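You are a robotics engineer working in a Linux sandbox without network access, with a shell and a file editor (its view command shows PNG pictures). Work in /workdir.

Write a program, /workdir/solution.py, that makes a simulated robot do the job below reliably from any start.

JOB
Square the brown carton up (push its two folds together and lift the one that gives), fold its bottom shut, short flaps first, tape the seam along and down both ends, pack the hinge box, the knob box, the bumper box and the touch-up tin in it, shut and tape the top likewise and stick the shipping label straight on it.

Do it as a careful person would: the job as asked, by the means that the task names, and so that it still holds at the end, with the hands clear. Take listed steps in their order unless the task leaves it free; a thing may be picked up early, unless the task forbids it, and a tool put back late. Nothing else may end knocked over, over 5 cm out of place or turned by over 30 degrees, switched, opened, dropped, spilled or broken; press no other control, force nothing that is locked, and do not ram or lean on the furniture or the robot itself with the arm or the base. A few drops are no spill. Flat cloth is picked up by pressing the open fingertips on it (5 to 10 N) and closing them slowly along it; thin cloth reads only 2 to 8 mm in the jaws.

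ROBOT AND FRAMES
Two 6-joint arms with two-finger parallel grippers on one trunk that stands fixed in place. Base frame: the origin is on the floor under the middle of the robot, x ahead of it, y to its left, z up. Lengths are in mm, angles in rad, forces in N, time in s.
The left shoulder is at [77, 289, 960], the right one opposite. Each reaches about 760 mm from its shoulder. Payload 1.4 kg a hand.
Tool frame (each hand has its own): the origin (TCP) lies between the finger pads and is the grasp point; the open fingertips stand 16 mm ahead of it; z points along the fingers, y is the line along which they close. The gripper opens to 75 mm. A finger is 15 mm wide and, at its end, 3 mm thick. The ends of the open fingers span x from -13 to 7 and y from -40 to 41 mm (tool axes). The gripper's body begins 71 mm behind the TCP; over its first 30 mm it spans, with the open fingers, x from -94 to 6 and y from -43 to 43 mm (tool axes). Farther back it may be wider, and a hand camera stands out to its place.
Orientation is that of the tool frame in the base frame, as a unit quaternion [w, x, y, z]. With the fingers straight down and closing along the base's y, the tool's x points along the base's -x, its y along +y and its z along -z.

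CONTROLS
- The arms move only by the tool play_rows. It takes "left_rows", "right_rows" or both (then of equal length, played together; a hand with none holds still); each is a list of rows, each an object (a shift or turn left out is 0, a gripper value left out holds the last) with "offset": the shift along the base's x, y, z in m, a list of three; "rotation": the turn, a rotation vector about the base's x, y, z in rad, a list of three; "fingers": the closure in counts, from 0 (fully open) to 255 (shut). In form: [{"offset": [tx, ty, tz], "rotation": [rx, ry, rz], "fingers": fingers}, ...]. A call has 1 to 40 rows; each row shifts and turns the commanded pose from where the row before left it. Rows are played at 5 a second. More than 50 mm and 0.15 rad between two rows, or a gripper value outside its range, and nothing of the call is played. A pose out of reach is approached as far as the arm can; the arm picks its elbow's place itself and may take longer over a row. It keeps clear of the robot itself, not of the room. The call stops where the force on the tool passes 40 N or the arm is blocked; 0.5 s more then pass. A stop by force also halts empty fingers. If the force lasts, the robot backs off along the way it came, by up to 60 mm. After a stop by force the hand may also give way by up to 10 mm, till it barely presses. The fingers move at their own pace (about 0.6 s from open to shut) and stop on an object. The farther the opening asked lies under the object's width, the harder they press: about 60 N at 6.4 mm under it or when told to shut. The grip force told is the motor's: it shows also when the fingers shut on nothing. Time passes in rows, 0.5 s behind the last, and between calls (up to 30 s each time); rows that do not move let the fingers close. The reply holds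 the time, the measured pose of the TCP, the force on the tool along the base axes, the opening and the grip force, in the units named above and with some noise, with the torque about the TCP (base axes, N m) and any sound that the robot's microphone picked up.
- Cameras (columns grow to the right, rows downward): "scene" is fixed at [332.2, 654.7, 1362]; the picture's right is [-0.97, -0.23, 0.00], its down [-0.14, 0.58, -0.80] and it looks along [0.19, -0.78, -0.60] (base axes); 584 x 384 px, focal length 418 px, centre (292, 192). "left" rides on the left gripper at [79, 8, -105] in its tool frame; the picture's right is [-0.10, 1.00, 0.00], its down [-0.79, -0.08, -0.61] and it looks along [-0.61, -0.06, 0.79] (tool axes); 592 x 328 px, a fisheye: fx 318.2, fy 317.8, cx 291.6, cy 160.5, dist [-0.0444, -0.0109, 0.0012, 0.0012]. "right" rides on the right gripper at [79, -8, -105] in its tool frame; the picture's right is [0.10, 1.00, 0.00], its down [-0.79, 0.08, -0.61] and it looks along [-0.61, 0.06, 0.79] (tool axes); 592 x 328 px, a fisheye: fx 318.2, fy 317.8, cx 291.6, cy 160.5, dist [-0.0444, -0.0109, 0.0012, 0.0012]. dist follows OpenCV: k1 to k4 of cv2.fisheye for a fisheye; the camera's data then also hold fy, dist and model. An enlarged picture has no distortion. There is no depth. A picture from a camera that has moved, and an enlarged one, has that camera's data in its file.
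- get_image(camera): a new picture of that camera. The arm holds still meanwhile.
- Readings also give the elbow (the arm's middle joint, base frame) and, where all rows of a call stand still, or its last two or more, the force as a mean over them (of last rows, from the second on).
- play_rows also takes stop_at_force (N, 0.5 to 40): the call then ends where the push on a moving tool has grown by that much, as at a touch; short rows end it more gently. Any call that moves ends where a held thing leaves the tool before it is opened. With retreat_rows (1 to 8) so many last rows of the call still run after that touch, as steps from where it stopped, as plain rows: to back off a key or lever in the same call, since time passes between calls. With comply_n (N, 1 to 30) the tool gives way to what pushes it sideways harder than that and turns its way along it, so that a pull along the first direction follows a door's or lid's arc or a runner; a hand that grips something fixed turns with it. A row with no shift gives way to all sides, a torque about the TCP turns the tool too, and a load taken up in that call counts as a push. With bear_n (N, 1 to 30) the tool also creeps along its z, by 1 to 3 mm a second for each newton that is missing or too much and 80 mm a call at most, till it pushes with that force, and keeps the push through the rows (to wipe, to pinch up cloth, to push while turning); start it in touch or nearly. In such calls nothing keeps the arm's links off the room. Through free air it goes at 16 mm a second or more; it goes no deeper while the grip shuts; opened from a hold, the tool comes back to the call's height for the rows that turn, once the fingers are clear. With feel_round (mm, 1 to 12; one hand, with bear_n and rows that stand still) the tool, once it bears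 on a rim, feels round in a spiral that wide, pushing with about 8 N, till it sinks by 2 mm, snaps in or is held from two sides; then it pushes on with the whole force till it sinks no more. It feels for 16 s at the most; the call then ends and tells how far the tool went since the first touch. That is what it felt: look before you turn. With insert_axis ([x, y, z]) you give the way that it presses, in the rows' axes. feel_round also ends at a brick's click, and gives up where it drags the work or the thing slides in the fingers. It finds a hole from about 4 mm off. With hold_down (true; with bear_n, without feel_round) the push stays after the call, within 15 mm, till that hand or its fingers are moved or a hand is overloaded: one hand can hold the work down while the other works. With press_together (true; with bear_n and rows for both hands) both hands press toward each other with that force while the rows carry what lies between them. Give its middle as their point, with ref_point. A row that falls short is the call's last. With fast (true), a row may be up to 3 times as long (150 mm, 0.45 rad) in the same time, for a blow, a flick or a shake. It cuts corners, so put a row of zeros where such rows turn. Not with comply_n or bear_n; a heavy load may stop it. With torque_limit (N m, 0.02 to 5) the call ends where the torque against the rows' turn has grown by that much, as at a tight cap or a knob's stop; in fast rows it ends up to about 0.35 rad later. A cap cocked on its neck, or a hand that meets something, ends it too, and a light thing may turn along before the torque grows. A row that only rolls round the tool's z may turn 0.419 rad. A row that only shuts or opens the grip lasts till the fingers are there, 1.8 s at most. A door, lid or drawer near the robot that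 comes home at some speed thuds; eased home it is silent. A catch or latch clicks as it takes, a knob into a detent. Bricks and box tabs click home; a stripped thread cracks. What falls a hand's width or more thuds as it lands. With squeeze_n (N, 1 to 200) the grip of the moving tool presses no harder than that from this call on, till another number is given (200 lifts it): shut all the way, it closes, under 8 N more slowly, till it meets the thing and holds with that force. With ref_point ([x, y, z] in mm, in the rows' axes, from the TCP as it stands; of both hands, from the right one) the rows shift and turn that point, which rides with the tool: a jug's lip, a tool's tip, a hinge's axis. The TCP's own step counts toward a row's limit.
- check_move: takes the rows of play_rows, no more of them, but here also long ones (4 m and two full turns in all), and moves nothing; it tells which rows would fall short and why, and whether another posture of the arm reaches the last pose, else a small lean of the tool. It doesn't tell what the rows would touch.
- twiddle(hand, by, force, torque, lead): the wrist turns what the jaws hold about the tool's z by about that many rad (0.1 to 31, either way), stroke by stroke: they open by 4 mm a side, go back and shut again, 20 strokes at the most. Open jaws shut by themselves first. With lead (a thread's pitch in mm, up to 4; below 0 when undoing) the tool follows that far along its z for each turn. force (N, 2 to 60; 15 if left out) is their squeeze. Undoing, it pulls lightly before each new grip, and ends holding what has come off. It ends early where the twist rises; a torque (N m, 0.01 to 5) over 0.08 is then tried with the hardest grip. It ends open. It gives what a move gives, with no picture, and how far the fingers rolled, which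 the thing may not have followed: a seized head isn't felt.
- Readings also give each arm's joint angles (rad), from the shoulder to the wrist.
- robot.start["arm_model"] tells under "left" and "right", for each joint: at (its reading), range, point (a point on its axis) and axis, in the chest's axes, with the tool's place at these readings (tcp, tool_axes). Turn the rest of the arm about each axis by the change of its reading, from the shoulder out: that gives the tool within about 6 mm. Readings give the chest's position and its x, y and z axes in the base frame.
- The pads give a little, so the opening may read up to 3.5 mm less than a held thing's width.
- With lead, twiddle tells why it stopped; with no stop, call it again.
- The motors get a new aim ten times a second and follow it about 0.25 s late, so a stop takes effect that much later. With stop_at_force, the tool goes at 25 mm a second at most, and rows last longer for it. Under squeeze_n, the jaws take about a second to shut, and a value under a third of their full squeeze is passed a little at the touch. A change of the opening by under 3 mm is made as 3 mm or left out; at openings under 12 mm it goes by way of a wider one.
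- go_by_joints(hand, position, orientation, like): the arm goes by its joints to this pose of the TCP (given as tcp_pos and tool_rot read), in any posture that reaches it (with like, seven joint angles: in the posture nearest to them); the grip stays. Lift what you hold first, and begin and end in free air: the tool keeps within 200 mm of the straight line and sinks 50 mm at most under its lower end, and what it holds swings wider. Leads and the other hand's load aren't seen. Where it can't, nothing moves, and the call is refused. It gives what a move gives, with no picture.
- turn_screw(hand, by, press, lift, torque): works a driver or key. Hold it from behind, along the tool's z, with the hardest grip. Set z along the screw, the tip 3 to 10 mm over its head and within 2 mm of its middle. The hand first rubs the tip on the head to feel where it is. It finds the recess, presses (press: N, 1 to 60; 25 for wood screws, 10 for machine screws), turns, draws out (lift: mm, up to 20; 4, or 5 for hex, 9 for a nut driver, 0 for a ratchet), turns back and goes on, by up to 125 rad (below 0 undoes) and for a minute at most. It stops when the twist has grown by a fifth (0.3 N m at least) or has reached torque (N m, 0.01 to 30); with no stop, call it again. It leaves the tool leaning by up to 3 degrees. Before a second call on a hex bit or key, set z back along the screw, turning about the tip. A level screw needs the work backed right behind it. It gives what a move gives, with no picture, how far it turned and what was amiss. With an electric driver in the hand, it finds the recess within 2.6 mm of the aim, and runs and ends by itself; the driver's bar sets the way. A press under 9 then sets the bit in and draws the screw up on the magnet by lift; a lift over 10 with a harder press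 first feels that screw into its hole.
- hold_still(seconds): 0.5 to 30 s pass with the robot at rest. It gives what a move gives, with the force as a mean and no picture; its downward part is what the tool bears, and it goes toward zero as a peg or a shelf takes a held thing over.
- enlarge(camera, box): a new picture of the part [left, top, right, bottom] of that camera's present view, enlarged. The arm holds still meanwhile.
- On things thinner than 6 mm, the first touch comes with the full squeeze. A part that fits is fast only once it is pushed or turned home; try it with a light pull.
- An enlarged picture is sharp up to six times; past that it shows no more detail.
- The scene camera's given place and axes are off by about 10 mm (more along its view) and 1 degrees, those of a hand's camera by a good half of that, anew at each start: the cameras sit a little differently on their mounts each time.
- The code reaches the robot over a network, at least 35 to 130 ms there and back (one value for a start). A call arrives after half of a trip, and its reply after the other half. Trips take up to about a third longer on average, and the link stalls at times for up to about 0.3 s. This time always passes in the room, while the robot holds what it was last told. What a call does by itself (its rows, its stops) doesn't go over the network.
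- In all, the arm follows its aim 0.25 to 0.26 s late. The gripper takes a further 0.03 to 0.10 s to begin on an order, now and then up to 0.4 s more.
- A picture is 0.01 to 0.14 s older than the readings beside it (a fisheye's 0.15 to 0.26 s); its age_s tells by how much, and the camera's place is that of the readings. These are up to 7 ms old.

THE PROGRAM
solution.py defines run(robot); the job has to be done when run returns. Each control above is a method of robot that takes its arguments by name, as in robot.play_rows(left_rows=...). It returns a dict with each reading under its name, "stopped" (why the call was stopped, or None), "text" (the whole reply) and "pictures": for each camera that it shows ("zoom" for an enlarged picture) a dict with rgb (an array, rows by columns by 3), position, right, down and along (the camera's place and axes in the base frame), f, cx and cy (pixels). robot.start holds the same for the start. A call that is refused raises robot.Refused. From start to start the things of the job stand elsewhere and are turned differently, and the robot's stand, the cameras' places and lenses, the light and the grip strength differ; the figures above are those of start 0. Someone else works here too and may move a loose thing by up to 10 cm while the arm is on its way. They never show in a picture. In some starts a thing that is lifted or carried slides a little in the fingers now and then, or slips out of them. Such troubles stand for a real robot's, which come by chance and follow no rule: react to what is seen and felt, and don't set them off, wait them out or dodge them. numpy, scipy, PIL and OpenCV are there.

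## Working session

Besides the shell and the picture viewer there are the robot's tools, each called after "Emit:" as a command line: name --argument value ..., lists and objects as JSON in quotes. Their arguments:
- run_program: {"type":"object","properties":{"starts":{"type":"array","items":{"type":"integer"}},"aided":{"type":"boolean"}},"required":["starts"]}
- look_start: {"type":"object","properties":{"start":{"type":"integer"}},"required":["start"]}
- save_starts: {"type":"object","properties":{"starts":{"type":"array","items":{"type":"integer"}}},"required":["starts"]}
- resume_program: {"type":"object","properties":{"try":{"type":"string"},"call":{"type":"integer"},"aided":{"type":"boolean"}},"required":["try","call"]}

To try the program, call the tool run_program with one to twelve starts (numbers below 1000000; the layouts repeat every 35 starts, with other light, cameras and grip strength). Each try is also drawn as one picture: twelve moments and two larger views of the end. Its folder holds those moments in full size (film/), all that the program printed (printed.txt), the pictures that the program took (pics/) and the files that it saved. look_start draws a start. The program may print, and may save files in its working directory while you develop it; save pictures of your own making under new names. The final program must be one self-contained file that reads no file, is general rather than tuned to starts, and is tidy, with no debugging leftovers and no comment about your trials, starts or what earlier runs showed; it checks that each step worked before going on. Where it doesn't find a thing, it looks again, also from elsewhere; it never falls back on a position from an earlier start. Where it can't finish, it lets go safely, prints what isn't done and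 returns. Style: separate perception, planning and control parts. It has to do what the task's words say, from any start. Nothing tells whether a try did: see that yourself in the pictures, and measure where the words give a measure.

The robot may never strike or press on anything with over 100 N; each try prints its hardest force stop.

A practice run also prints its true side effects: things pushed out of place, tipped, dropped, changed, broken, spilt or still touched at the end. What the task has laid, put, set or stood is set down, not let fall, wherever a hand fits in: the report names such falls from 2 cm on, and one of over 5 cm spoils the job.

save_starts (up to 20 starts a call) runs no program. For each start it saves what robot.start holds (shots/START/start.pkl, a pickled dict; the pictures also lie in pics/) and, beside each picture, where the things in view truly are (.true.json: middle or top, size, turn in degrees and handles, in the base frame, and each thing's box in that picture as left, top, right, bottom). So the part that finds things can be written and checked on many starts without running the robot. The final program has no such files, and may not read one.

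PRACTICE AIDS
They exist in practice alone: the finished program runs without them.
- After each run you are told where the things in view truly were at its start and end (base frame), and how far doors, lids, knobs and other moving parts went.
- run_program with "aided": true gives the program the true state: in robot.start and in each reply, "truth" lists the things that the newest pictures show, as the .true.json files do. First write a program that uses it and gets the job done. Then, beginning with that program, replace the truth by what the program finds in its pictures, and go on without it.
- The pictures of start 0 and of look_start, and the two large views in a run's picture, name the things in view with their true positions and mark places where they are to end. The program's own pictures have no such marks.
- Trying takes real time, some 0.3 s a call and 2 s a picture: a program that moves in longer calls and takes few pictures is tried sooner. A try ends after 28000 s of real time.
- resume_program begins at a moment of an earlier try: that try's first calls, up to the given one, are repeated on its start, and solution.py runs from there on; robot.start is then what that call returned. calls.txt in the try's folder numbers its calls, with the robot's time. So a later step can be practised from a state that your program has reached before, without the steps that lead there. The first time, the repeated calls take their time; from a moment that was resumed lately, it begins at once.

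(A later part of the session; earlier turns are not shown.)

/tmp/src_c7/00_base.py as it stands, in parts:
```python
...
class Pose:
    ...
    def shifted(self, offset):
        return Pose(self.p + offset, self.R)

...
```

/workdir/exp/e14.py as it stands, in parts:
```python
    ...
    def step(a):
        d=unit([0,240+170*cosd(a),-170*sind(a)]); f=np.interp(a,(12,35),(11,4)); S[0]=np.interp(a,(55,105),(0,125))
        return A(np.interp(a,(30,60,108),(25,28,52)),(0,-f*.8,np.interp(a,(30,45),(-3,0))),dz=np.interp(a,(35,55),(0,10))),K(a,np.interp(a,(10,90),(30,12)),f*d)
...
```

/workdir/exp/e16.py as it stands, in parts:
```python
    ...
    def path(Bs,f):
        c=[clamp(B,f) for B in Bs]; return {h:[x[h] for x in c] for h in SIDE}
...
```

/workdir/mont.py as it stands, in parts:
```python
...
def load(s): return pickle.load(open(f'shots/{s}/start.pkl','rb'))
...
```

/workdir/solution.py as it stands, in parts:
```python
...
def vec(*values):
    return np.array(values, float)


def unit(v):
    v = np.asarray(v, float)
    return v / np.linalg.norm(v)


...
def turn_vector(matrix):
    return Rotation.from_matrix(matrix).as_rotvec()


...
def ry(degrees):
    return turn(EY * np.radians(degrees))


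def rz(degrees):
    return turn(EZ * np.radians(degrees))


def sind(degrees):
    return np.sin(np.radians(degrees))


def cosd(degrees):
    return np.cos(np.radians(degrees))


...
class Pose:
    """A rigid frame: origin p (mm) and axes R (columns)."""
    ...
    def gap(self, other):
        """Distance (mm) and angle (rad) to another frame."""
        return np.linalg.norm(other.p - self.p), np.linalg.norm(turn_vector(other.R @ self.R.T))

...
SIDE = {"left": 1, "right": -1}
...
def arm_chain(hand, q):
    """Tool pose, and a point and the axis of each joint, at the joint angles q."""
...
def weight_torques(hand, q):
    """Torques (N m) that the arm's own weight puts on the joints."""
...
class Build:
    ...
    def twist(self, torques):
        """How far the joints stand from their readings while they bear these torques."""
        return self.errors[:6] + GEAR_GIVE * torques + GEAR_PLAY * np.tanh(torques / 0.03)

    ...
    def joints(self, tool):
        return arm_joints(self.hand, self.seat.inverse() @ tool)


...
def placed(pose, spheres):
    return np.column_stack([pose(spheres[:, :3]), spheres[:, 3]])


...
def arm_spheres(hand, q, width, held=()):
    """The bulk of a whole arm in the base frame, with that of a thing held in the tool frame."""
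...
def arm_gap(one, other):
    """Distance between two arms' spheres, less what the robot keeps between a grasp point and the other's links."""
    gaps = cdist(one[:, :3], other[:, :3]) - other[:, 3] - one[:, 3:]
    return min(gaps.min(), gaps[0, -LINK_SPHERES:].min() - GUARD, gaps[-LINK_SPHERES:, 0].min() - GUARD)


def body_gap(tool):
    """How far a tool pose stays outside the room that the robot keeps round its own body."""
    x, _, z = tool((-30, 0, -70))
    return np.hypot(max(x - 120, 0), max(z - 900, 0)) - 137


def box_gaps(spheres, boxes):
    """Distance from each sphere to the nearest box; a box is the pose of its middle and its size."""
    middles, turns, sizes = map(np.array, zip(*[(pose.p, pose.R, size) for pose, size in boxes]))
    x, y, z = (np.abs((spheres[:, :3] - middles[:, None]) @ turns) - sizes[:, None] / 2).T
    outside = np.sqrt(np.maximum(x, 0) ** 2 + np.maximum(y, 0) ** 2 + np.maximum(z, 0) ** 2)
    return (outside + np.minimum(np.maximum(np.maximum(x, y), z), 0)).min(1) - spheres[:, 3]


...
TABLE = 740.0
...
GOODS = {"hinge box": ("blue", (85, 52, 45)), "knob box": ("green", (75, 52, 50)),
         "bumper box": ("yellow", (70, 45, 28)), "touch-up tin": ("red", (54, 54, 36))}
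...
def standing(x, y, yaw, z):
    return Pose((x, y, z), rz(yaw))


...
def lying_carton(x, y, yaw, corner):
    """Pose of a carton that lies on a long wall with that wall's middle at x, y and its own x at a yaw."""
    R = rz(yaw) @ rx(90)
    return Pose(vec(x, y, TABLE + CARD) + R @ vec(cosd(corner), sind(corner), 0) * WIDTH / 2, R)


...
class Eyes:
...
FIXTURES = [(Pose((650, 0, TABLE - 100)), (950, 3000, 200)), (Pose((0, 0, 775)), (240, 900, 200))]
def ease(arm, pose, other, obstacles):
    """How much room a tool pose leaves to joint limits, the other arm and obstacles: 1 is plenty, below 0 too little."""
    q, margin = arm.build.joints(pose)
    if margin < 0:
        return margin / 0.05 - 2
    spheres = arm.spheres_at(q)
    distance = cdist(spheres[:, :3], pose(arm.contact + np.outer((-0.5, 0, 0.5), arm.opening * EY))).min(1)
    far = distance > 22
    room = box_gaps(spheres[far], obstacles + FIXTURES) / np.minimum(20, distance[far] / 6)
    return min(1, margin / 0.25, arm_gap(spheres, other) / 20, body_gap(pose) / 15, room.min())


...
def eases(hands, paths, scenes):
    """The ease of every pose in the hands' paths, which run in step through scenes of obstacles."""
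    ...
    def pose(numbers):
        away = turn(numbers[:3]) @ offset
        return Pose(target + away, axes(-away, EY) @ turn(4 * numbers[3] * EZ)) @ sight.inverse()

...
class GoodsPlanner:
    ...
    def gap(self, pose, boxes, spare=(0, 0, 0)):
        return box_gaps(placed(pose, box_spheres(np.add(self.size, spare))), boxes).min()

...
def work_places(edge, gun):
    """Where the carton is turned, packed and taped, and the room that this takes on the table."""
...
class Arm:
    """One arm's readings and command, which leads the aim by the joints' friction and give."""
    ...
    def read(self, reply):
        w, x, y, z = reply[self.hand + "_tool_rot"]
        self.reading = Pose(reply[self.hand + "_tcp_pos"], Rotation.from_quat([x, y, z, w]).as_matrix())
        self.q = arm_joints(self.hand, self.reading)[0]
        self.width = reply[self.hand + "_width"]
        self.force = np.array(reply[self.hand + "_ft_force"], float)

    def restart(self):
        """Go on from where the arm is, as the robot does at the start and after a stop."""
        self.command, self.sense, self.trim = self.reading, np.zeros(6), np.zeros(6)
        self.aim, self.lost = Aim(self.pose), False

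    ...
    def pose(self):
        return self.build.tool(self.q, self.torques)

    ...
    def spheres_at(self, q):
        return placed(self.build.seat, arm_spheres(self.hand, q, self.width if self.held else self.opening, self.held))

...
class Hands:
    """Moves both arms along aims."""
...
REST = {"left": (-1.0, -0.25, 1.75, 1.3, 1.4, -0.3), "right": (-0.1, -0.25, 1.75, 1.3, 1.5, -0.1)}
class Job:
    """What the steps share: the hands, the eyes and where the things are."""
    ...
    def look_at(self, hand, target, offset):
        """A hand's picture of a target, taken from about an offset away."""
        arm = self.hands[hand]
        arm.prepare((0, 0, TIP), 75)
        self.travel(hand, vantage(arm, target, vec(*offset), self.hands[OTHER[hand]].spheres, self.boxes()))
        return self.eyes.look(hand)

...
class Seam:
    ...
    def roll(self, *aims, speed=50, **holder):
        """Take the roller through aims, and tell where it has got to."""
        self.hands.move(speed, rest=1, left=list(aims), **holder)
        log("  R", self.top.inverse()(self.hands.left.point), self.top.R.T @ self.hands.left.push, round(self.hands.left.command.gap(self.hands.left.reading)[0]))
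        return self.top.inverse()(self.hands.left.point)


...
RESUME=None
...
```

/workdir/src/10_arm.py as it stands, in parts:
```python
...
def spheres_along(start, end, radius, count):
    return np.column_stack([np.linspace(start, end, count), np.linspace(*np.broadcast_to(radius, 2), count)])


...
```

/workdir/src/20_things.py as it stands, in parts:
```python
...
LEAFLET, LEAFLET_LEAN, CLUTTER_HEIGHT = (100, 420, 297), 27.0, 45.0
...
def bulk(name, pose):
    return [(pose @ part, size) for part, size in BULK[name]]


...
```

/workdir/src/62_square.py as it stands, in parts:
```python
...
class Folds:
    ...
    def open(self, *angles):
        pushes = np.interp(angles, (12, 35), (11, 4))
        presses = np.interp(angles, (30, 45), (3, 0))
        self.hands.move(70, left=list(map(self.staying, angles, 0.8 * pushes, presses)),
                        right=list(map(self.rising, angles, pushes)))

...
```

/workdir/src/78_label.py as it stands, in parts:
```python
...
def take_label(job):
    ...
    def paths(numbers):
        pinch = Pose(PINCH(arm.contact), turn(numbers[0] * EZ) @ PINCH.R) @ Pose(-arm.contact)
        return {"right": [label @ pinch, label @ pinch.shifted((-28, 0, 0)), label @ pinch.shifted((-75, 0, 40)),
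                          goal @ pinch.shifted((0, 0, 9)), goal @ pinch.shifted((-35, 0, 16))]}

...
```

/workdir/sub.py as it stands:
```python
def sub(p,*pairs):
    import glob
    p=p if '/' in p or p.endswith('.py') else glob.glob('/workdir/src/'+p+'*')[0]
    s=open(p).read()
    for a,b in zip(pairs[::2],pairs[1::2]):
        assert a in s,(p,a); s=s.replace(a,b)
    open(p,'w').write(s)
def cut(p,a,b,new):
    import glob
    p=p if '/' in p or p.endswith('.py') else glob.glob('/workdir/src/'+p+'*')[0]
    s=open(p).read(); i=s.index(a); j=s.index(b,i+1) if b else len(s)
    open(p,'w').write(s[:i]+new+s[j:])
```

```bash
cd /workdir && cat > exp/dev.py <<'E'
# ---- development harness
import pickle, time, json, os, traceback
np.set_printoptions(linewidth=250,suppress=True,precision=1)
DRY=False
class Proxy:
    def __init__(s,robot,n0=0): s._r=robot; s.n=n0; s.start=robot.start; s.Refused=robot.Refused; s.last=robot.start; s.T={}; s._t(robot.start)
    def _t(s,r):
        s.now={t['name'].replace('brown carton ',''):t for t in r.get('truth',[])}; s.T.update(s.now)
    def __getattr__(s,k):
        f=getattr(s._r,k)
        def g(**kw):
            r=f(**kw); s.n+=1; s._t(r)
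            if 'time_s' in r: s.last=r
            if r['stopped']: log('  STOP',s.n,r['stopped'])
            for l in r['text'].split('\n'):
                if k=='play_rows' and not l.startswith(('time_s','left_','right_','chest','left joints','right joints','stops so','stopped')): log('  TEXT',s.n,l)
            if k!='play_rows' and r.get('pictures'): s.pic=r['pictures']
            return r
        return g
_lf=[]; _S={}
def log(*a):
    if not _lf: _lf.append(open('log.txt','w'))
    print(' '.join(map(str,a)).replace('np.float64','').replace('array',''),file=_lf[0],flush=True)
def abbr(n): return ''.join(w[0] for w in n.split()).upper()
def tline(T):
    c=T.get('brown carton')
    return ' '.join(f"{abbr(n)}={t['now']:.0f}" for n,t in sorted(T.items(),key=lambda x:x[0].split()[::-1]) if 'now' in t)+(f" C={c['centre']} yaw {c['yaw']} tilt {c['tilt']}" if c else '')
def probe(tag=''): log(f"  T#{_S['robot'].n}",tag,tline(_S['robot'].now))
TL=probe
class _P(pickle.Pickler):
    def persistent_id(s,o): return 'robot' if type(o) is Proxy else None
class _U(pickle.Unpickler):
    def persistent_load(s,i): return _S['robot']
    def find_class(s,m,n): return globals()[n] if n in globals() and not m.startswith(('numpy','scipy')) else super().find_class(m,n)
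def save(tag=None):
    r=_S['robot']
    if not DRY:
        with open(f'st/{r.n}.pkl','wb') as f: _P(f).dump((_S['job'],r.T))
    if tag: log(f"== {tag} at call {r.n} t{r.last['time_s']} cpu {time.process_time():.0f} real {time.time()-_S['t0']:.0f}")
_play=Hands.play
def play(self,aims,options):
    ok=_play(self,aims,options); r=self.robot
    for h in aims:
        a=self[h]; log(f"#{r.n} t{r.last['time_s']} {h[0]} aim",a.aim.pose(a.contact),'err',a.pose(a.contact)-a.aim.pose(a.contact),np.degrees(turn_vector(a.pose.R@a.aim.pose.R.T)),'P',a.push,'w',a.width)
    save(); return ok
Hands.play=play
_look=Job.look
def look(self,*a,**k):
    if DRY: return None
    v=_look(self,*a,**k); r=self.robot; p=dict(r.pic[v.camera]); p['rgb']=cv2.imencode('.png',p['rgb'])[1]
    pickle.dump((p,v.camera,v.pose.p,v.pose.R,v.posture,cv2.imencode('.png',v.hidden)[1],r.now),open(f'st/v{r.n:04d}.pkl','wb')); v.n=r.n; save(); return v
Job.look=look
def snap(cam='scene',tag=''):
    robot=_S['robot']; r=robot.get_image(camera=cam)
    cv2.imwrite(f'st/{robot.n:04d}_{cam}_{tag}.jpg',r['pictures'][cam]['rgb'][...,::-1]); return robot.now
def setup(robot):
    import sys,types
    if __name__ not in sys.modules or not hasattr(sys.modules[__name__],'Arm'):
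        m=sys.modules.setdefault(__name__,types.ModuleType(__name__)); m.__dict__.update({k:v for k,v in globals().items() if isinstance(v,type)})
    os.makedirs('st',exist_ok=True); _S['t0']=time.time()
    robot=_S['robot']=Proxy(robot,RESUME[1] if RESUME else 0); job=Job(robot); job.step=0
    if RESUME:
        n=RESUME[1]
        while not os.path.exists(f'/workdir/runs/{RESUME[0]}/st/{n}.pkl'): n-=1; assert n>0
        old,T=_U(open(f'/workdir/runs/{RESUME[0]}/st/{n}.pkl','rb')).load(); robot.T={**T,**robot.T}
        for o,w in [(old,job),(old.hands,job.hands)]+[(old.hands[h],job.hands[h]) for h in SIDE]:
            for k,v in w.__dict__.items(): o.__dict__.setdefault(k,v)
        job=old
    _S['job']=job
    return robot,job
def steps(job,until=99):
    while job.step<min(until,len(STEPS)):
        step,*a=STEPS[job.step]; step(job,*a); job.step+=1; probe(); save(f'{job.step} {step.__name__} {a or ""}')
def run(robot):
    robot,job=setup(robot)
    try: main(robot,job,job.hands)
    except Exception: log('ERROR',traceback.format_exc()[-900:]); DRY and print(traceback.format_exc()[-700:])
E
cat > exp/all.py <<'E'
def main(robot,job,H):
    steps(job)
E
cat > dry.py <<'E'
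#!/usr/bin/env python3
"""Kinematic dry run of solution.py against a fake robot: dry.py [layout]"""
import os,sys,pickle,runpy,re,glob,shutil,json,time
os.environ['OMP_NUM_THREADS']=os.environ['OPENBLAS_NUM_THREADS']='1'
import numpy as np
from scipy.spatial.transform import Rotation as Ro
K=int(sys.argv[1]) if sys.argv[1:] else 8; D=f'/tmp/dry{K}'
shutil.rmtree(D,ignore_errors=True); os.makedirs(D); os.chdir(D)
G=runpy.run_path('/workdir/solution.py'); G=G['run'].__globals__; S=G['_S']; globals().update({k:v for k,v in G.items() if not k.startswith('__')})
def truths(k): return {t['name']:t for f in glob.glob(f'/workdir/shots/{k}/pics/*.true.json') for t in json.load(open(f))['things']}
def flat_truth(T):
    t=T.get('brown carton inside') 
    if t: return np.r_[vec(*t['top'][:2])+45*vec(-sind(t['yaw']),cosd(t['yaw'])),t['yaw']]
    t=T['brown carton left wall']; yaw=np.degrees(np.arctan2(-t['axis'][1],-t['axis'][0]))-90
    return np.r_[vec(*t['centre'][:2])+35*vec(cosd(yaw),sind(yaw)),yaw]
OFF={'orange':(0,0),'green':(50,58),'red':(110,0),'yellow':(170,58)}
BLK={2:(320,-508),8:(320,-558),12:(270,-508),15:(320,-558),20:(320,-508),26:(270,-608),29:(270,-608),34:(320,-558)}
GUN={4:(466,502,5),8:(444,402,5),12:(394,452,5),14:(544,352,5),17:(567,451,12),20:(468,454,12),22:(609,521,7),24:(510,574,6),26:(378,322,1),28:(688,427,5),29:(386,358,3),30:(398,342,5)}
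def survey(job):
    k=K; T=truths(k); b=[np.array(T[c+' profile block']['centre'][:2])-o for c,o in OFF.items() if c+' profile block' in T]; b=b[0] if b else vec(*BLK[k])
    for h in SIDE: a=job.hands[h]; a.q=vec(*REST[h]); a.reading=arm_chain(h,a.q)[0]; a.restart()
    job.edge=b[0]-95; job.left_edge=b[1]+1075; l=T['shipping label']; job.things['label']=Pose(l['centre'],rz(l['yaw']+90))
    foot=standing(*{**pickle.load(open('/workdir/exp/leaf.pkl','rb')),26:(590,104,2),29:(642,-16,0),22:(822,216,-2),17:(766,192,-2)}[k],TABLE)
    job.fixed=[(foot @ Pose(R=ry(LEAFLET_LEAN)) @ Pose(np.multiply(LEAFLET, (0.5, 0, 0.5))), LEAFLET),(Pose((b[0]+110,b[1]+58,740)),(210,26,90)),(Pose((b[0]+130,b[1]-187,740)),(360,400,90))]
    for n in GOODS: job.things[n]=Pose(T[n]['centre'],rz(T[n]['yaw']))
    job.carton=lying_carton(*flat_truth(T)); job.things['tape gun']=standing(*GUN.get(k,(b[0]+134,b[1]+960,5)),769)
    job.places,job.reserved=work_places(job.edge,job.things['tape gun'].p,foot.p)
G['STEPS'][0]=(survey,)
G['refine']=lambda views,look,pose:(pose,1); G['fit_carton']=lambda views,c:(c,1)
def search(job,hand,name): job.look_at(hand,job.things[name].p,(200-job.things[name].p[0]/2,0,310)); return job.things[name]
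G['search']=search
exec(open('/workdir/exp/drystub.py').read())
class Fake:
    class Refused(Exception): pass
    def __init__(s):
        s.start=pickle.load(open(f'/workdir/shots/{K}/start.pkl','rb')); s.start['text']=''; s.start['stopped']=None; s.rows=0
    def __getattr__(s,k):
        def f(**kw):
            r=dict(s.start); s.rows+=max(len(kw.get('left_rows',[])),len(kw.get('right_rows',[])))
            for h,a in S['job'].hands.arms.items():
                q=a.build.joints(a.aim.pose)[0]; p=arm_chain(h,q-a.build.twist(weight_torques(h,q)))[0]
                r[h+'_tcp_pos']=p.p; r[h+'_tool_rot']=np.roll(Ro.from_matrix(p.R).as_quat(),1); r[h+'_width']=a.width if a.aim.fingers is None else a.aim.fingers
                if kw.get('squeeze_n')==35 and h=='right' or a.load[1]: r[h+'_width']=a.opening-21.5 if h=='right' else 21
                if kw.get('squeeze_n')==200 and h=='left' and a.aim.fingers==0 and a.opening==65: r[h+'_width']=21
            return r
        return f
G['DRY']=True; bad={}
def note(kind,v):
    k=(S['job'].step+1,STEPS[S['job'].step][0].__name__[:9]); d=bad.setdefault(k,{}); d[kind]=min(round(float(v),2 if abs(v)<3 else None),d.get(kind,99))
def j(self,pose):
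    q,m=self.build.joints(pose)
    if m<0.04: note('TIGHT'+self.hand[0],m)
    return q
Arm.joints_for=j
cf=Arm.command_for
def c(self,aim):
    r=cf(self,aim); job=S['job']; H=job.hands; c.n+=1
    if c.n%3: return r
    sp={h:placed(a.build.seat,arm_spheres(h,a.build.joints(a.aim.pose)[0],a.width if a.aim.fingers is None else a.aim.fingers,a.held)) for h,a in H.arms.items()}
    g=arm_gap(*sp.values())
    if g<8: note('GAP',g)
    if body_gap(r)<0: note('BODY',body_gap(r))
    s=sp[self.hand]; s=s[np.linalg.norm(s[:,:3]-aim.pose.p,axis=1)>30]
    for n,b in [('leaflet',job.fixed[:1]),('clutter',job.fixed[1:])]+[(n,bulk(n,p)) for n,p in job.things.items()]:
        g=box_gaps(s,b).min()
        if g<(-6 if aim.pose.gap(b[0][0])[0]<70 else 1): note('HIT'+self.hand[0]+' '+n[:5],g)
    return r
c.n=0; Arm.command_for=c
_t=G['tuned']
def t(hands,paths,scenes,size):
    p=_t(hands,paths,scenes,size); e=min(eases(hands,p,scenes))
    if e<0.25: note('EASE',e)
    return p
G['tuned']=t
f=Fake(); G['run'](f)
print(K,'done',S['job'].step,'rows',f.rows,'calls',S['robot'].n,'cpu %.0f'%time.process_time(),' | '.join(f"{k[0]} {k[1]}: "+' '.join(f'{a} {b}' for a,b in d.items()) for k,d in bad.items()))
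E
echo > exp/drystub.py; cat >> exp/m.py <<'E'
class Eyes: pass
E
./mk all
```

```text
8 done 30 rows 3800 calls 396 cpu 45 7 short_fla: EASE -0.04 | 16 turn_to: TIGHTl -1.54 | 20 pack: HITr touch -9 | 22 short_fla: EASE -0.04 | 28 stick_lab: EASE -0.65
```

```bash
cd /workdir && grep -A8 '== 15' /tmp/dry8/log.txt | cut -c1-170; grep -B6 '== 16' /tmp/dry8/log.txt | cut -c1-120;  grep -A12 '== 27' /tmp/dry8/log.txt | grep LEAN; grep -A2 '== 6' /tmp/dry8/log.txt | grep LEAN; python3 -m cProfile -s tottime dry.py 8 2>&1 | head -22 | cut -c1-140
```

```text
== 15 roll_over [(-22, 0, 25), 30, 792.55] at call 179 t0.0 cpu 27 real 27
  LEAN [-8.  -0.7 -1.2 -4.3 -5.  -2.2  7.2 -0.2 -4.1  7.   0.2 -1.6] [1 1 1 1 1 1 1 1 1 1 1 1]
  TEXT 180 
#180 t0.0 l aim [412.  195.7 817.5] err [ 0.5 -0.9  0.8] [ 0.1 -0.2 -0.2] P [ 0.  -0.3 -0.8] w 0
  TEXT 181 
#181 t0.0 r aim [ 412.  -111.7  817.5] err [0.2 1.1 1. ] [-0.1 -0.2  0.2] P [-0.1  0.2 -0.8] w 0
  TEXT 182 
#182 t0.0 l aim [412.  177.7 817.5] err [0.9 1.  0.6] [-0.1 -0.1  0.1] P [ 0.1 -0.5 -0.7] w 0
#182 t0.0 r aim [412.  -93.7 817.5] err [-0.2 -1.3  0.4] [ 0.1  0.1 -0.1] P [-0.1  0.8 -1.2] w 0
  TEXT 189 
#189 t0.0 l aim [386.6 139.2 903.7] err [-0.5 -1.8  1.2] [-0.2 -0.1 -0.2] P [ 0.8 -0.2 -1.4] w 75
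  TEXT 190 
#190 t0.0 r aim [361.  -82.8 901.3] err [ 0.6 -0.3  1.2] [ 0.2 -0.  -0.2] P [ 0.4  0.2 -1.5] w 75
  AT [0. 0.] 0.0
  T#190  
== 16 turn_to ['pack', 114] at call 190 t0.0 cpu 30 real 30
  LEAN [-0.5] [ 1.   1.   1.  -0.6  0.9]
  LEAN [-3.1  0.5 -1.   4.4 -4.7 -1.7  1.  -1.8 -0.3 -3.3 -4.4  2.2] [ 1.   1.   1.   1.   1.   1.   0.8  0.3 -0.   1.   1.   1.   1.   1.   1.   0.8  0.3 -0. ]
8 done 30 rows 3800 calls 396 cpu 69 7 short_fla: EASE -0.04 | 16 turn_to: TIGHTl -1.54 | 20 pack: HITr touch -9 | 22 short_fla: EASE -0.04 
         49464764 function calls (49442868 primitive calls) in 69.381 seconds

   Ordered by: internal time

   ncalls  tottime  percall  cumtime  percall filename:lineno(function)
   879916    8.152    0.000   13.251    0.000 function_base.py:26(linspace)
    67917    5.389    0.000    5.646    0.000 solution.py:268(box_gaps)
   143973    4.709    0.000    9.663    0.000 solution.py:132(arm_chain)
   121389    4.705    0.000    7.364    0.000 solution.py:156(arm_joints)
   863838    2.768    0.000    2.768    0.000 solution.py:138(along)
   804002    2.646    0.000    3.602    0.000 _shape_base_impl.py:628(column_stack)
   436013    2.202    0.000   21.507    0.000 solution.py:223(spheres_along)
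   436015    2.189    0.000    3.658    0.000 _stride_tricks_impl.py:340(_broadcast_to)
  3916511    2.026    0.000    2.026    0.000 {built-in method numpy.array}
  1193490    2.019    0.000    2.019    0.000 {method 'reduce' of 'numpy.ufunc' objects}
   108968    1.983    0.000   36.157    0.000 solution.py:245(arm_spheres)
   162728    1.681    0.000    1.681    0.000 solution.py:33(cross)
   398995    1.586    0.000    1.723    0.000 solution.py:79(__call__)
    52274    1.139    0.000   31.019    0.001 solution.py:771(ease)
   108101    1.009    0.000    1.009    0.000 {built-in method scipy.spatial._distance_pybind.cdist_euclidean}
   218068    0.747    0.000    1.554    0.000 shape_base.py:220(vstack)
```

```bash
cd /workdir && python3 - <<'E'
from sub import *
sub('10','''    return np.column_stack([np.linspace(start, end, count), np.linspace(*np.broadcast_to(radius, 2), count)])''','''    ends, shares = np.empty((2, 4)), np.arange(count)[:, None] / (count - 1)
    ends[:, :3], ends[:, 3] = (start, end), radius
    return ends[0] + shares * (ends[1] - ends[0])''')
sub('78','goal @ pinch.shifted((0, 0, 9)), goal @ pinch.shifted((-35, 0, 16))','goal @ pinch.shifted((10, 0, 30)), goal @ pinch.shifted((-60, 0, 30))')
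sub('dry.py',"if m<0.04: note('TIGHT'+self.hand[0],m)","if m<0.04: note('TIGHT'+self.hand[0],m); log('TIGHT',self.hand,round(m,2),q*100,pose.p)")
sub('exp/dev.py',"if k=='play_rows' and not","if l and k=='play_rows' and not")
E
./mk all; grep -B1 -A1 TIGHT /tmp/dry8/log.txt | cut -c1-120 | head -20
```

```text
8 done 30 rows 3801 calls 396 cpu 38 7 short_fla: EASE -0.04 | 16 turn_to: TIGHTl -1.54 | 20 pack: HITr touch -9 | 22 short_fla: EASE -0.04
#186 t0.0 r aim [ 475.3 -117.2  817.5] err [-0.2  1.5  0.3] [-0.  -0.1  0.1] P [-0.3  0.  -0.7] w 0
TIGHT left -1.54 [-249.5  -63.3  187.1  307.4  178.2  191.4] [ 173.9  217.6 1202.5]
#189 t0.0 l aim [386.6 139.2 903.7] err [-0.5 -1.8  1.2] [-0.2 -0.1 -0.2] P [ 0.8 -0.2 -1.4] w 75
```

```bash
cd /workdir && python3 - <<'E'
from sub import *
sub('40','''        spheres = arm.spheres_at(q)
        return min(arm_gap(spheres, other), box_gaps(spheres, obstacles + FIXTURES).min(),
                   body_gap(arm_chain(arm.hand, q)[0]) + 15)''','''        spheres = arm.spheres_at(q)
        tool, (foot, shoulder, *_, knuckle), _ = arm_chain(arm.hand, q)
        return min(arm_gap(spheres, other), box_gaps(spheres, obstacles + FIXTURES).min(),
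                   body_gap(tool) + 15, (knuckle - foot) @ unit(shoulder - foot) - 60)''')
sub('dry.py',"runpy.run_path('/workdir/solution.py')","runpy.run_path(os.environ.get('SOL','/workdir/solution.py'))")
E
cat > dryall <<'E'
#!/bin/bash
cd /workdir; { cat src/[0-8]*.py; echo "RESUME=None"; cat exp/dev.py exp/all.py; } > /tmp/sol_dry.py
echo ${@:-$(seq 0 34)} | SOL=/tmp/sol_dry.py xargs -n1 -P${P:-2} nice sh -c './dry.py $0 2>&1 | tail -3 | grep -E "done|Failure|Error" | tr "\n" " " | sed "s/$/\n/"' > /tmp/dryall.txt
E
chmod +x dryall; NODRY=1 ./mk all; (P=1 ./dryall &)
```

```text
(no output)
```

Emit:
run_program --starts '[8,12,17]' --aided true

```text
start 8: the program ran to its end; ended at 498 s after 226 calls; force stops 0; side effects: parcel back bottom is still touched; parcel front bottom is still touched; parcel gun is still touched; parcel gun does not stay where it was left; picture: runs/067_start8/film.png
truly, at the start (base frame, mm): brown carton middle [425.0, 155.0, 742.0], turned -90.0 degrees; hinge box middle [325.0, -199.0, 762.0], turned -158.0 degrees; brown carton inside top [380.0, 155.0, 828.0], turned -90.0 degrees; knob box middle [343.0, -383.0, 765.0], turned -12.0 degrees; bumper box middle [368.0, -297.0, 754.0], turned 104.0 degrees; touch-up tin middle [454.0, -314.0, 758.0], turned -143.0 degrees; shipping label middle [615.0, -260.0, 815.0], turned -90.0 degrees; brown carton front bottom flap middle [331.0, 155.0, 742.0], turned to 0.0 degrees (shut 90.0, open 0.0); brown carton left bottom flap middle [335.0, 190.0, 749.0], turned to 0.0 degrees (shut 90.0, open 0.0); brown carton back bottom flap middle [331.0, -15.0, 752.0], turned to 0.0 degrees (shut 90.0, open 0.0); brown carton left wall middle [425.0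, 190.0, 749.0], turned to 2.0 degrees (shut 90.0, open 0.0); brown carton back wall middle [425.0, -15.0, 752.0], turned to 178.0 degrees (shut 90.0, open 0.0); brown carton front top flap middle [519.0, 155.0, 742.0], turned to 0.0 degrees (shut 90.0, open 0.0); brown carton left top flap middle [515.0, 190.0, 749.0], turned to 0.0 degrees (shut 90.0, open 0.0); brown carton back top flap middle [519.0, -15.0, 752.0], turned to 0.0 degrees (shut 90.0, open 0.0); red tape gun middle [444.0, 402.0, 769.0], turned 5.0 degrees
truly, at the end (base frame, mm): brown carton middle [375.0, 120.0, 876.0], turned -159.0 degrees; hinge box middle [446.0, -422.0, 762.0], turned 179.0 degrees; brown carton inside top [407.0, 39.0, 921.0], turned -159.0 degrees; knob box middle [343.0, -383.0, 765.0], turned -12.0 degrees; bumper box middle [368.0, -297.0, 754.0], turned 104.0 degrees; touch-up tin middle [454.0, -314.0, 758.0], turned -143.0 degrees; shipping label middle [615.0, -260.0, 815.0], turned -90.0 degrees; brown carton left bottom flap middle [482.0, 68.0, 918.0], turned to 97.1 degrees (shut 90.0, open 0.0); brown carton back bottom flap middle [425.0, -1.0, 929.0], turned to 88.1 degrees (shut 90.0, open 0.0); brown carton front bottom flap middle [391.0, 80.0, 928.0], turned to 88.8 degrees (shut 90.0, open 0.0); red tape gun middle [196.0, 8.0, 1162.0], turned -99.0 degrees; brown carton left wall middle [521.0, 84.0, 876.0], turned to 90.7 degrees (shut 90.0, open 0.0); brown carton back wall middle [441.0, -41.0, 876.0], turned to 89.3 degrees (shut 90.0, open 0.0); brown carton right bottom flap middle [334.0, 11.0, 918.0], turned to 97.3 degrees (shut 90.0, open 0.0); brown carton left top flap middle [521.0, 84.0, 787.0], turned to -0.0 degrees (shut 90.0, open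 0.0); brown carton right wall middle [295.0, -5.0, 876.0], turned to 90.7 degrees (shut 90.0, open 0.0)
truly, parts that move: brown carton front bottom flap turns from 90 (shut) to 0 (open) degrees: 0 at the start, -0.1 to 90.6 on the way, 88.8 at the end; brown carton left bottom flap turns from 90 (shut) to 0 (open) degrees: 0 at the start, 0 to 160.6 on the way, 97.1 at the end; brown carton back bottom flap turns from 90 (shut) to 0 (open) degrees: 0 at the start, 0 to 90.6 on the way, 88.1 at the end; brown carton left wall turns from 90 (shut) to 0 (open) degrees: 2 at the start, 2 to 135 on the way, 90.7 at the end; brown carton back wall turns from 90 (shut) to 0 (open) degrees: 178 at the start, 45 to 178 on the way, 89.3 at the end; brown carton front top flap turns from 90 (shut) to 0 (open) degrees: 0 at the start, 0 to 2.8 on the way, 0.4 at the end; brown carton left top flap turns from 90 (shut) to 0 (open) degrees: 0 at the start, 0 to 0 on the way, -0 at the end; brown carton back top flap turns from 90 (shut) to 0 (open) degrees: 0 at the start, -0.6 to 1.1 on the way, 0.9 at the end

start 12: the program ran to its end; ended at 735 s after 361 calls; force stops 0; side effects: none; picture: runs/067_start12/film.png
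truly, at the start (base frame, mm): hinge box middle [384.0, -140.0, 762.0], turned 46.0 degrees; brown carton inside top [330.0, 205.0, 828.0], turned -90.0 degrees; knob box middle [246.0, -306.0, 765.0], turned 170.0 degrees; bumper box middle [578.0, -13.0, 754.0], turned -106.0 degrees; touch-up tin middle [439.0, -305.0, 758.0], turned -91.0 degrees; shipping label middle [565.0, -210.0, 815.0], turned -90.0 degrees; brown carton back bottom flap middle [281.0, 35.0, 752.0], turned to 0.0 degrees (shut 90.0, open 0.0); brown carton front bottom flap middle [281.0, 205.0, 742.0], turned to 0.0 degrees (shut 90.0, open 0.0); brown carton back wall middle [375.0, 35.0, 752.0], turned to 178.0 degrees (shut 90.0, open 0.0); brown carton left bottom flap middle [285.0, 240.0, 749.0], turned to 0.0 degrees (shut 90.0, open 0.0); brown carton left wall middle [375.0, 240.0, 749.0], turned to 2.0 degrees (shut 90.0, open 0.0); brown carton back top flap middle [469.0, 35.0, 752.0], turned to 0.0 degrees (shut 90.0, open 0.0); brown carton front top flap middle [469.0, 205.0, 742.0], turned to 0.0 degrees (shut 90.0, open 0.0); brown carton left top flap middle [465.0, 240.0, 749.0], turned to 0.0 degrees (shut 90.0, open 0.0); label feeder middle [591.0, -210.0, 777.0], turned -90.0 degrees; red tape gun middle [394.0, 452.0, 769.0], turned 5.0 degrees
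truly, at the end (base frame, mm): brown carton middle [395.0, 61.0, 876.0], turned -168.0 degrees; hinge box middle [335.0, -380.0, 762.0], turned 1.0 degrees; brown carton inside top [413.0, -24.0, 921.0], turned -168.0 degrees; knob box middle [246.0, -306.0, 765.0], turned 170.0 degrees; bumper box middle [530.0, -424.0, 754.0], turned -89.0 degrees; touch-up tin middle [439.0, -305.0, 758.0], turned -91.0 degrees; shipping label middle [565.0, -210.0, 815.0], turned -90.0 degrees; brown carton right bottom flap middle [333.0, -43.0, 918.0], turned to 96.9 degrees (shut 90.0, open 0.0); brown carton right wall middle [291.0, -51.0, 876.0], turned to 87.8 degrees (shut 90.0, open 0.0); brown carton front bottom flap middle [401.0, 32.0, 959.0], turned to 43.0 degrees (shut 90.0, open 0.0); brown carton back bottom flap middle [419.0, -81.0, 959.0], turned to 43.0 degrees (shut 90.0, open 0.0); brown carton back wall middle [426.0, -110.0, 876.0], turned to 92.2 degrees (shut 90.0, open 0.0); brown carton left bottom flap middle [487.0, -6.0, 916.0], turned to 99.3 degrees (shut 90.0, open 0.0); brown carton right top flap middle [291.0, -50.0, 787.0], turned to 0.0 degrees (shut 90.0, open 0.0); brown carton front top flap middle [395.0, 60.0, 783.0], turned to 1.4 degrees (shut 90.0, open 0.0); brown carton left top flap middle [529.0, 2.0, 787.0], turned to 0.0 degrees (shut 90.0, open 0.0)
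truly, parts that move: brown carton back bottom flap turns from 90 (shut) to 0 (open) degrees: 0 at the start, 0 to 90.7 on the way, 43 at the end; brown carton front bottom flap turns from 90 (shut) to 0 (open) degrees: 0 at the start, 0 to 90.6 on the way, 43 at the end; brown carton back wall turns from 90 (shut) to 0 (open) degrees: 178 at the start, 45 to 178 on the way, 92.2 at the end; brown carton left bottom flap turns from 90 (shut) to 0 (open) degrees: 0 at the start, 0 to 164.6 on the way, 99.3 at the end; brown carton left wall turns from 90 (shut) to 0 (open) degrees: 2 at the start, 2 to 135 on the way, 87.8 at the end; brown carton back top flap turns from 90 (shut) to 0 (open) degrees: 0 at the start, 0 to 3.7 on the way, 0.8 at the end; brown carton front top flap turns from 90 (shut) to 0 (open) degrees: 0 at the start, -1.9 to 2.6 on the way, 1.4 at the end; brown carton left top flap turns from 90 (shut) to 0 (open) degrees: 0 at the start, 0 to 0 on the way, 0 at the end

start 17: the program ran to its end; ended at 219 s after 125 calls; force stops 0; side effects: none; picture: runs/067_start17/film.png
truly, at the start (base frame, mm): brown carton middle [456.0, 155.0, 742.0], turned -89.0 degrees; hinge box middle [476.0, -197.0, 762.0], turned -139.0 degrees; brown carton inside top [412.0, 154.0, 828.0], turned -89.0 degrees; knob box middle [567.0, -355.0, 765.0], turned 106.0 degrees; bumper box middle [702.0, -87.0, 754.0], turned -73.0 degrees; touch-up tin middle [372.0, -322.0, 758.0], turned -172.0 degrees; shipping label middle [665.0, -210.0, 815.0], turned -90.0 degrees; orange profile block middle [370.0, -508.0, 761.0], turned -90.0 degrees; green profile block middle [420.0, -450.0, 761.0], turned -90.0 degrees; brown carton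 front bottom flap middle [363.0, 153.0, 742.0], turned to 0.0 degrees (shut 90.0, open 0.0); brown carton back bottom flap middle [366.0, -17.0, 752.0], turned to 0.0 degrees (shut 90.0, open 0.0); brown carton left bottom flap middle [366.0, 188.0, 749.0], turned to 0.0 degrees (shut 90.0, open 0.0); red profile block middle [480.0, -508.0, 761.0], turned -90.0 degrees; brown carton right bottom flap middle [371.0, -52.0, 745.0], turned to -0.0 degrees (shut 90.0, open 0.0); brown carton back wall middle [460.0, -15.0, 752.0], turned to 178.0 degrees (shut 90.0, open 0.0); brown carton left wall middle [456.0, 190.0, 749.0], turned to 2.0 degrees (shut 90.0, open 0.0)
truly, at the end (base frame, mm): brown carton middle [456.0, 159.0, 742.0], turned -94.0 degrees; hinge box middle [322.0, -428.0, 762.0], turned 180.0 degrees; brown carton inside top [412.0, 162.0, 829.0], turned -94.0 degrees; bumper box middle [658.0, -106.0, 754.0], turned -58.0 degrees; touch-up tin middle [372.0, -322.0, 758.0], turned -172.0 degrees; shipping label middle [665.0, -210.0, 815.0], turned -90.0 degrees; brown carton right top flap middle [533.0, -51.0, 745.0], turned to -0.1 degrees (shut 90.0, open 0.0); brown carton back top flap middle [539.0, -16.0, 751.0], turned to 0.5 degrees (shut 90.0, open 0.0); brown carton right wall middle [444.0, -46.0, 745.0], turned to 2.0 degrees (shut 90.0, open 0.0); label feeder middle [691.0, -210.0, 777.0], turned -90.0 degrees; brown carton back wall middle [446.0, -10.0, 752.0], turned to 178.0 degrees (shut 90.0, open 0.0); brown carton back bottom flap middle [352.0, -5.0, 752.0], turned to 0.0 degrees (shut 90.0, open 0.0); brown carton front top flap middle [550.0, 153.0, 742.0], turned to 0.0 degrees (shut 90.0, open 0.0); brown carton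 left top flap middle [548.0, 189.0, 749.0], turned to 0.0 degrees (shut 90.0, open 0.0); brown carton left wall middle [459.0, 194.0, 749.0], turned to 2.0 degrees (shut 90.0, open 0.0); brown carton front bottom flap middle [363.0, 165.0, 742.0], turned to 0.0 degrees (shut 90.0, open 0.0)
truly, parts that move: brown carton front bottom flap turns from 90 (shut) to 0 (open) degrees: 0 at the start, 0 to 0 on the way, 0 at the end; brown carton back bottom flap turns from 90 (shut) to 0 (open) degrees: 0 at the start, 0 to 0 on the way, 0 at the end; brown carton left bottom flap turns from 90 (shut) to 0 (open) degrees: 0 at the start, 0 to 0 on the way, 0 at the end; brown carton right bottom flap turns from 90 (shut) to 0 (open) degrees: -0 at the start, -0 to -0 on the way, -0 at the end; brown carton back wall turns from 90 (shut) to 0 (open) degrees: 178 at the start, 178 to 178 on the way, 178 at the end; brown carton left wall turns from 90 (shut) to 0 (open) degrees: 2 at the start, 2 to 2 on the way, 2 at the end; brown carton right wall turns from 90 (shut) to 0 (open) degrees: 2 at the start, 2 to 2 on the way, 2 at the end; brown carton left top flap turns from 90 (shut) to 0 (open) degrees: 0 at the start, 0 to 0 on the way, 0 at the end
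```

```bash
cd /workdir; wc -l src/*; cat /tmp/dryall.txt | cut -c1-260 | head -150
```

```text
  106 src/00_base.py
  171 src/10_arm.py
  156 src/20_things.py
  143 src/30_see.py
  189 src/35_find.py
  109 src/40_plan.py
  105 src/45_plangoods.py
   57 src/47_planplaces.py
  256 src/50_control.py
  156 src/60_job.py
   98 src/62_square.py
   65 src/63_carry.py
   48 src/65_flaps.py
  129 src/70_gun.py
  108 src/75_goods.py
   57 src/78_label.py
   48 src/80_main.py
 2001 total
0 done 30 rows 4059 calls 457 cpu 36 7 short_fla: EASE -0.04 | 22 short_fla: EASE -0.04 
1 done 30 rows 4008 calls 435 cpu 43 7 short_fla: EASE -0.04 | 22 short_fla: EASE -0.04 
2 done 30 rows 3996 calls 420 cpu 51 7 short_fla: EASE -0.04 | 22 short_fla: EASE -0.04 
3 done 30 rows 3987 calls 425 cpu 48 7 short_fla: EASE -0.04 | 15 roll_over: EASE -0.08 HITr label -2.5 HITl tape  -5 | 22 short_fla: EASE -0.04 
4 done 30 rows 4117 calls 454 cpu 53 7 short_fla: EASE -0.04 | 22 short_fla: EASE -0.04 
5 done 30 rows 4044 calls 439 cpu 54 2 gather_go: HITr label -3 | 7 short_fla: EASE -0.04 | 22 short_fla: EASE -0.04 
6 done 30 rows 3969 calls 452 cpu 54 7 short_fla: EASE -0.02 | 15 roll_over: HITl tape  -2.82 | 22 short_fla: EASE -0.04 
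7 done 30 rows 3930 calls 425 cpu 47 7 short_fla: EASE -0.04 | 15 roll_over: HITr label -8 | 22 short_fla: EASE -0.04 
8 done 30 rows 3778 calls 394 cpu 42 7 short_fla: EASE -0.04 | 20 pack: HITr touch -9 | 22 short_fla: EASE -0.04 
9 done 30 rows 4050 calls 464 cpu 52 7 short_fla: EASE -0.04 | 22 short_fla: EASE -0.04 
10 done 30 rows 4006 calls 445 cpu 44 7 short_fla: EASE -0.04 | 22 short_fla: EASE -0.04 
11 done 30 rows 4173 calls 453 cpu 48 7 short_fla: EASE -0.04 | 22 short_fla: EASE -0.04 
12 done 30 rows 4035 calls 428 cpu 52 7 short_fla: EASE -0.04 | 22 short_fla: EASE -0.04 
13 done 30 rows 3913 calls 419 cpu 48 7 short_fla: EASE -0.04 | 22 short_fla: EASE -0.04 
14 done 30 rows 4047 calls 477 cpu 50 7 short_fla: EASE -0.03 | 15 roll_over: HITl tape  0.45 | 22 short_fla: EASE -0.04 
15 done 30 rows 3897 calls 415 cpu 44 7 short_fla: EASE -0.04 | 22 short_fla: EASE -0.04 
16 done 30 rows 3908 calls 425 cpu 40 7 short_fla: EASE -0.04 | 22 short_fla: EASE -0.04 
<run_path>.Failure: the bumper box cannot be brought within reach 17 done 1 rows 286 calls 34 cpu 3 2 gather_go: HITr bumpe -14 
18 done 30 rows 4061 calls 480 cpu 51 7 short_fla: EASE -0.02 | 22 short_fla: EASE -0.04 
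19 done 30 rows 3959 calls 419 cpu 52 7 short_fla: EASE -0.04 | 22 short_fla: EASE -0.04 
20 done 30 rows 4136 calls 453 cpu 55 2 gather_go: HITr touch -7 | 7 short_fla: EASE -0.04 | 22 short_fla: EASE -0.04 | 28 stick_lab: BODY -1.37 
21 done 30 rows 4160 calls 485 cpu 48 7 short_fla: EASE -0.04 | 22 short_fla: EASE -0.04 | 28 stick_lab: EASE 0.07 TIGHTr 0.01 
<run_path>.Failure: the bumper box cannot be brought within reach 22 done 1 rows 137 calls 35 cpu 1  
23 done 30 rows 3899 calls 422 cpu 36 7 short_fla: EASE -0.04 | 22 short_fla: EASE -0.04 
24 done 30 rows 4118 calls 495 cpu 43 7 short_fla: EASE -0.02 | 22 short_fla: EASE -0.04 
25 done 30 rows 3918 calls 425 cpu 44 2 gather_go: BODY -5 | 7 short_fla: EASE -0.04 | 15 roll_over: HITr touch -12 | 22 short_fla: EASE -0.04 
26 done 30 rows 3900 calls 438 cpu 45 7 short_fla: EASE -0.04 | 15 roll_over: HITl tape  0.97 | 20 pack: HITr touch -9 | 22 short_fla: EASE -0.03 | 23 turn_to: BODY -8 | 28 stick_lab: HITr clutt 0.87 BODY -8 
27 done 30 rows 4023 calls 441 cpu 44 7 short_fla: EASE -0.04 | 15 roll_over: HITr touch -0.68 | 22 short_fla: EASE -0.04 
28 done 30 rows 3807 calls 459 cpu 42 3 park_gun: TIGHTl -0.62 HITl tape  -17 | 5 square_up: HITl tape  -9 TIGHTr -0.19 TIGHTl -0.14 | 7 short_fla: EASE -0.06 | 15 roll_over: HITl tape  -1.31 | 22 short_fla: EASE -0.04 | 27 return_gu: TIGHTl -0.58 | 28 stick_l
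29 done 30 rows 4026 calls 452 cpu 49 5 square_up: HITr label -14 | 7 short_fla: EASE -0.04 | 15 roll_over: HITl tape  -4 HITr label 0.81 | 22 short_fla: EASE -0.03 
30 done 30 rows 3926 calls 428 cpu 34 7 short_fla: EASE -0.03 | 20 pack: HITr touch -9 HITr label 0.46 | 22 short_fla: EASE -0.04 | 28 stick_lab: HITr clutt 0.28 
```

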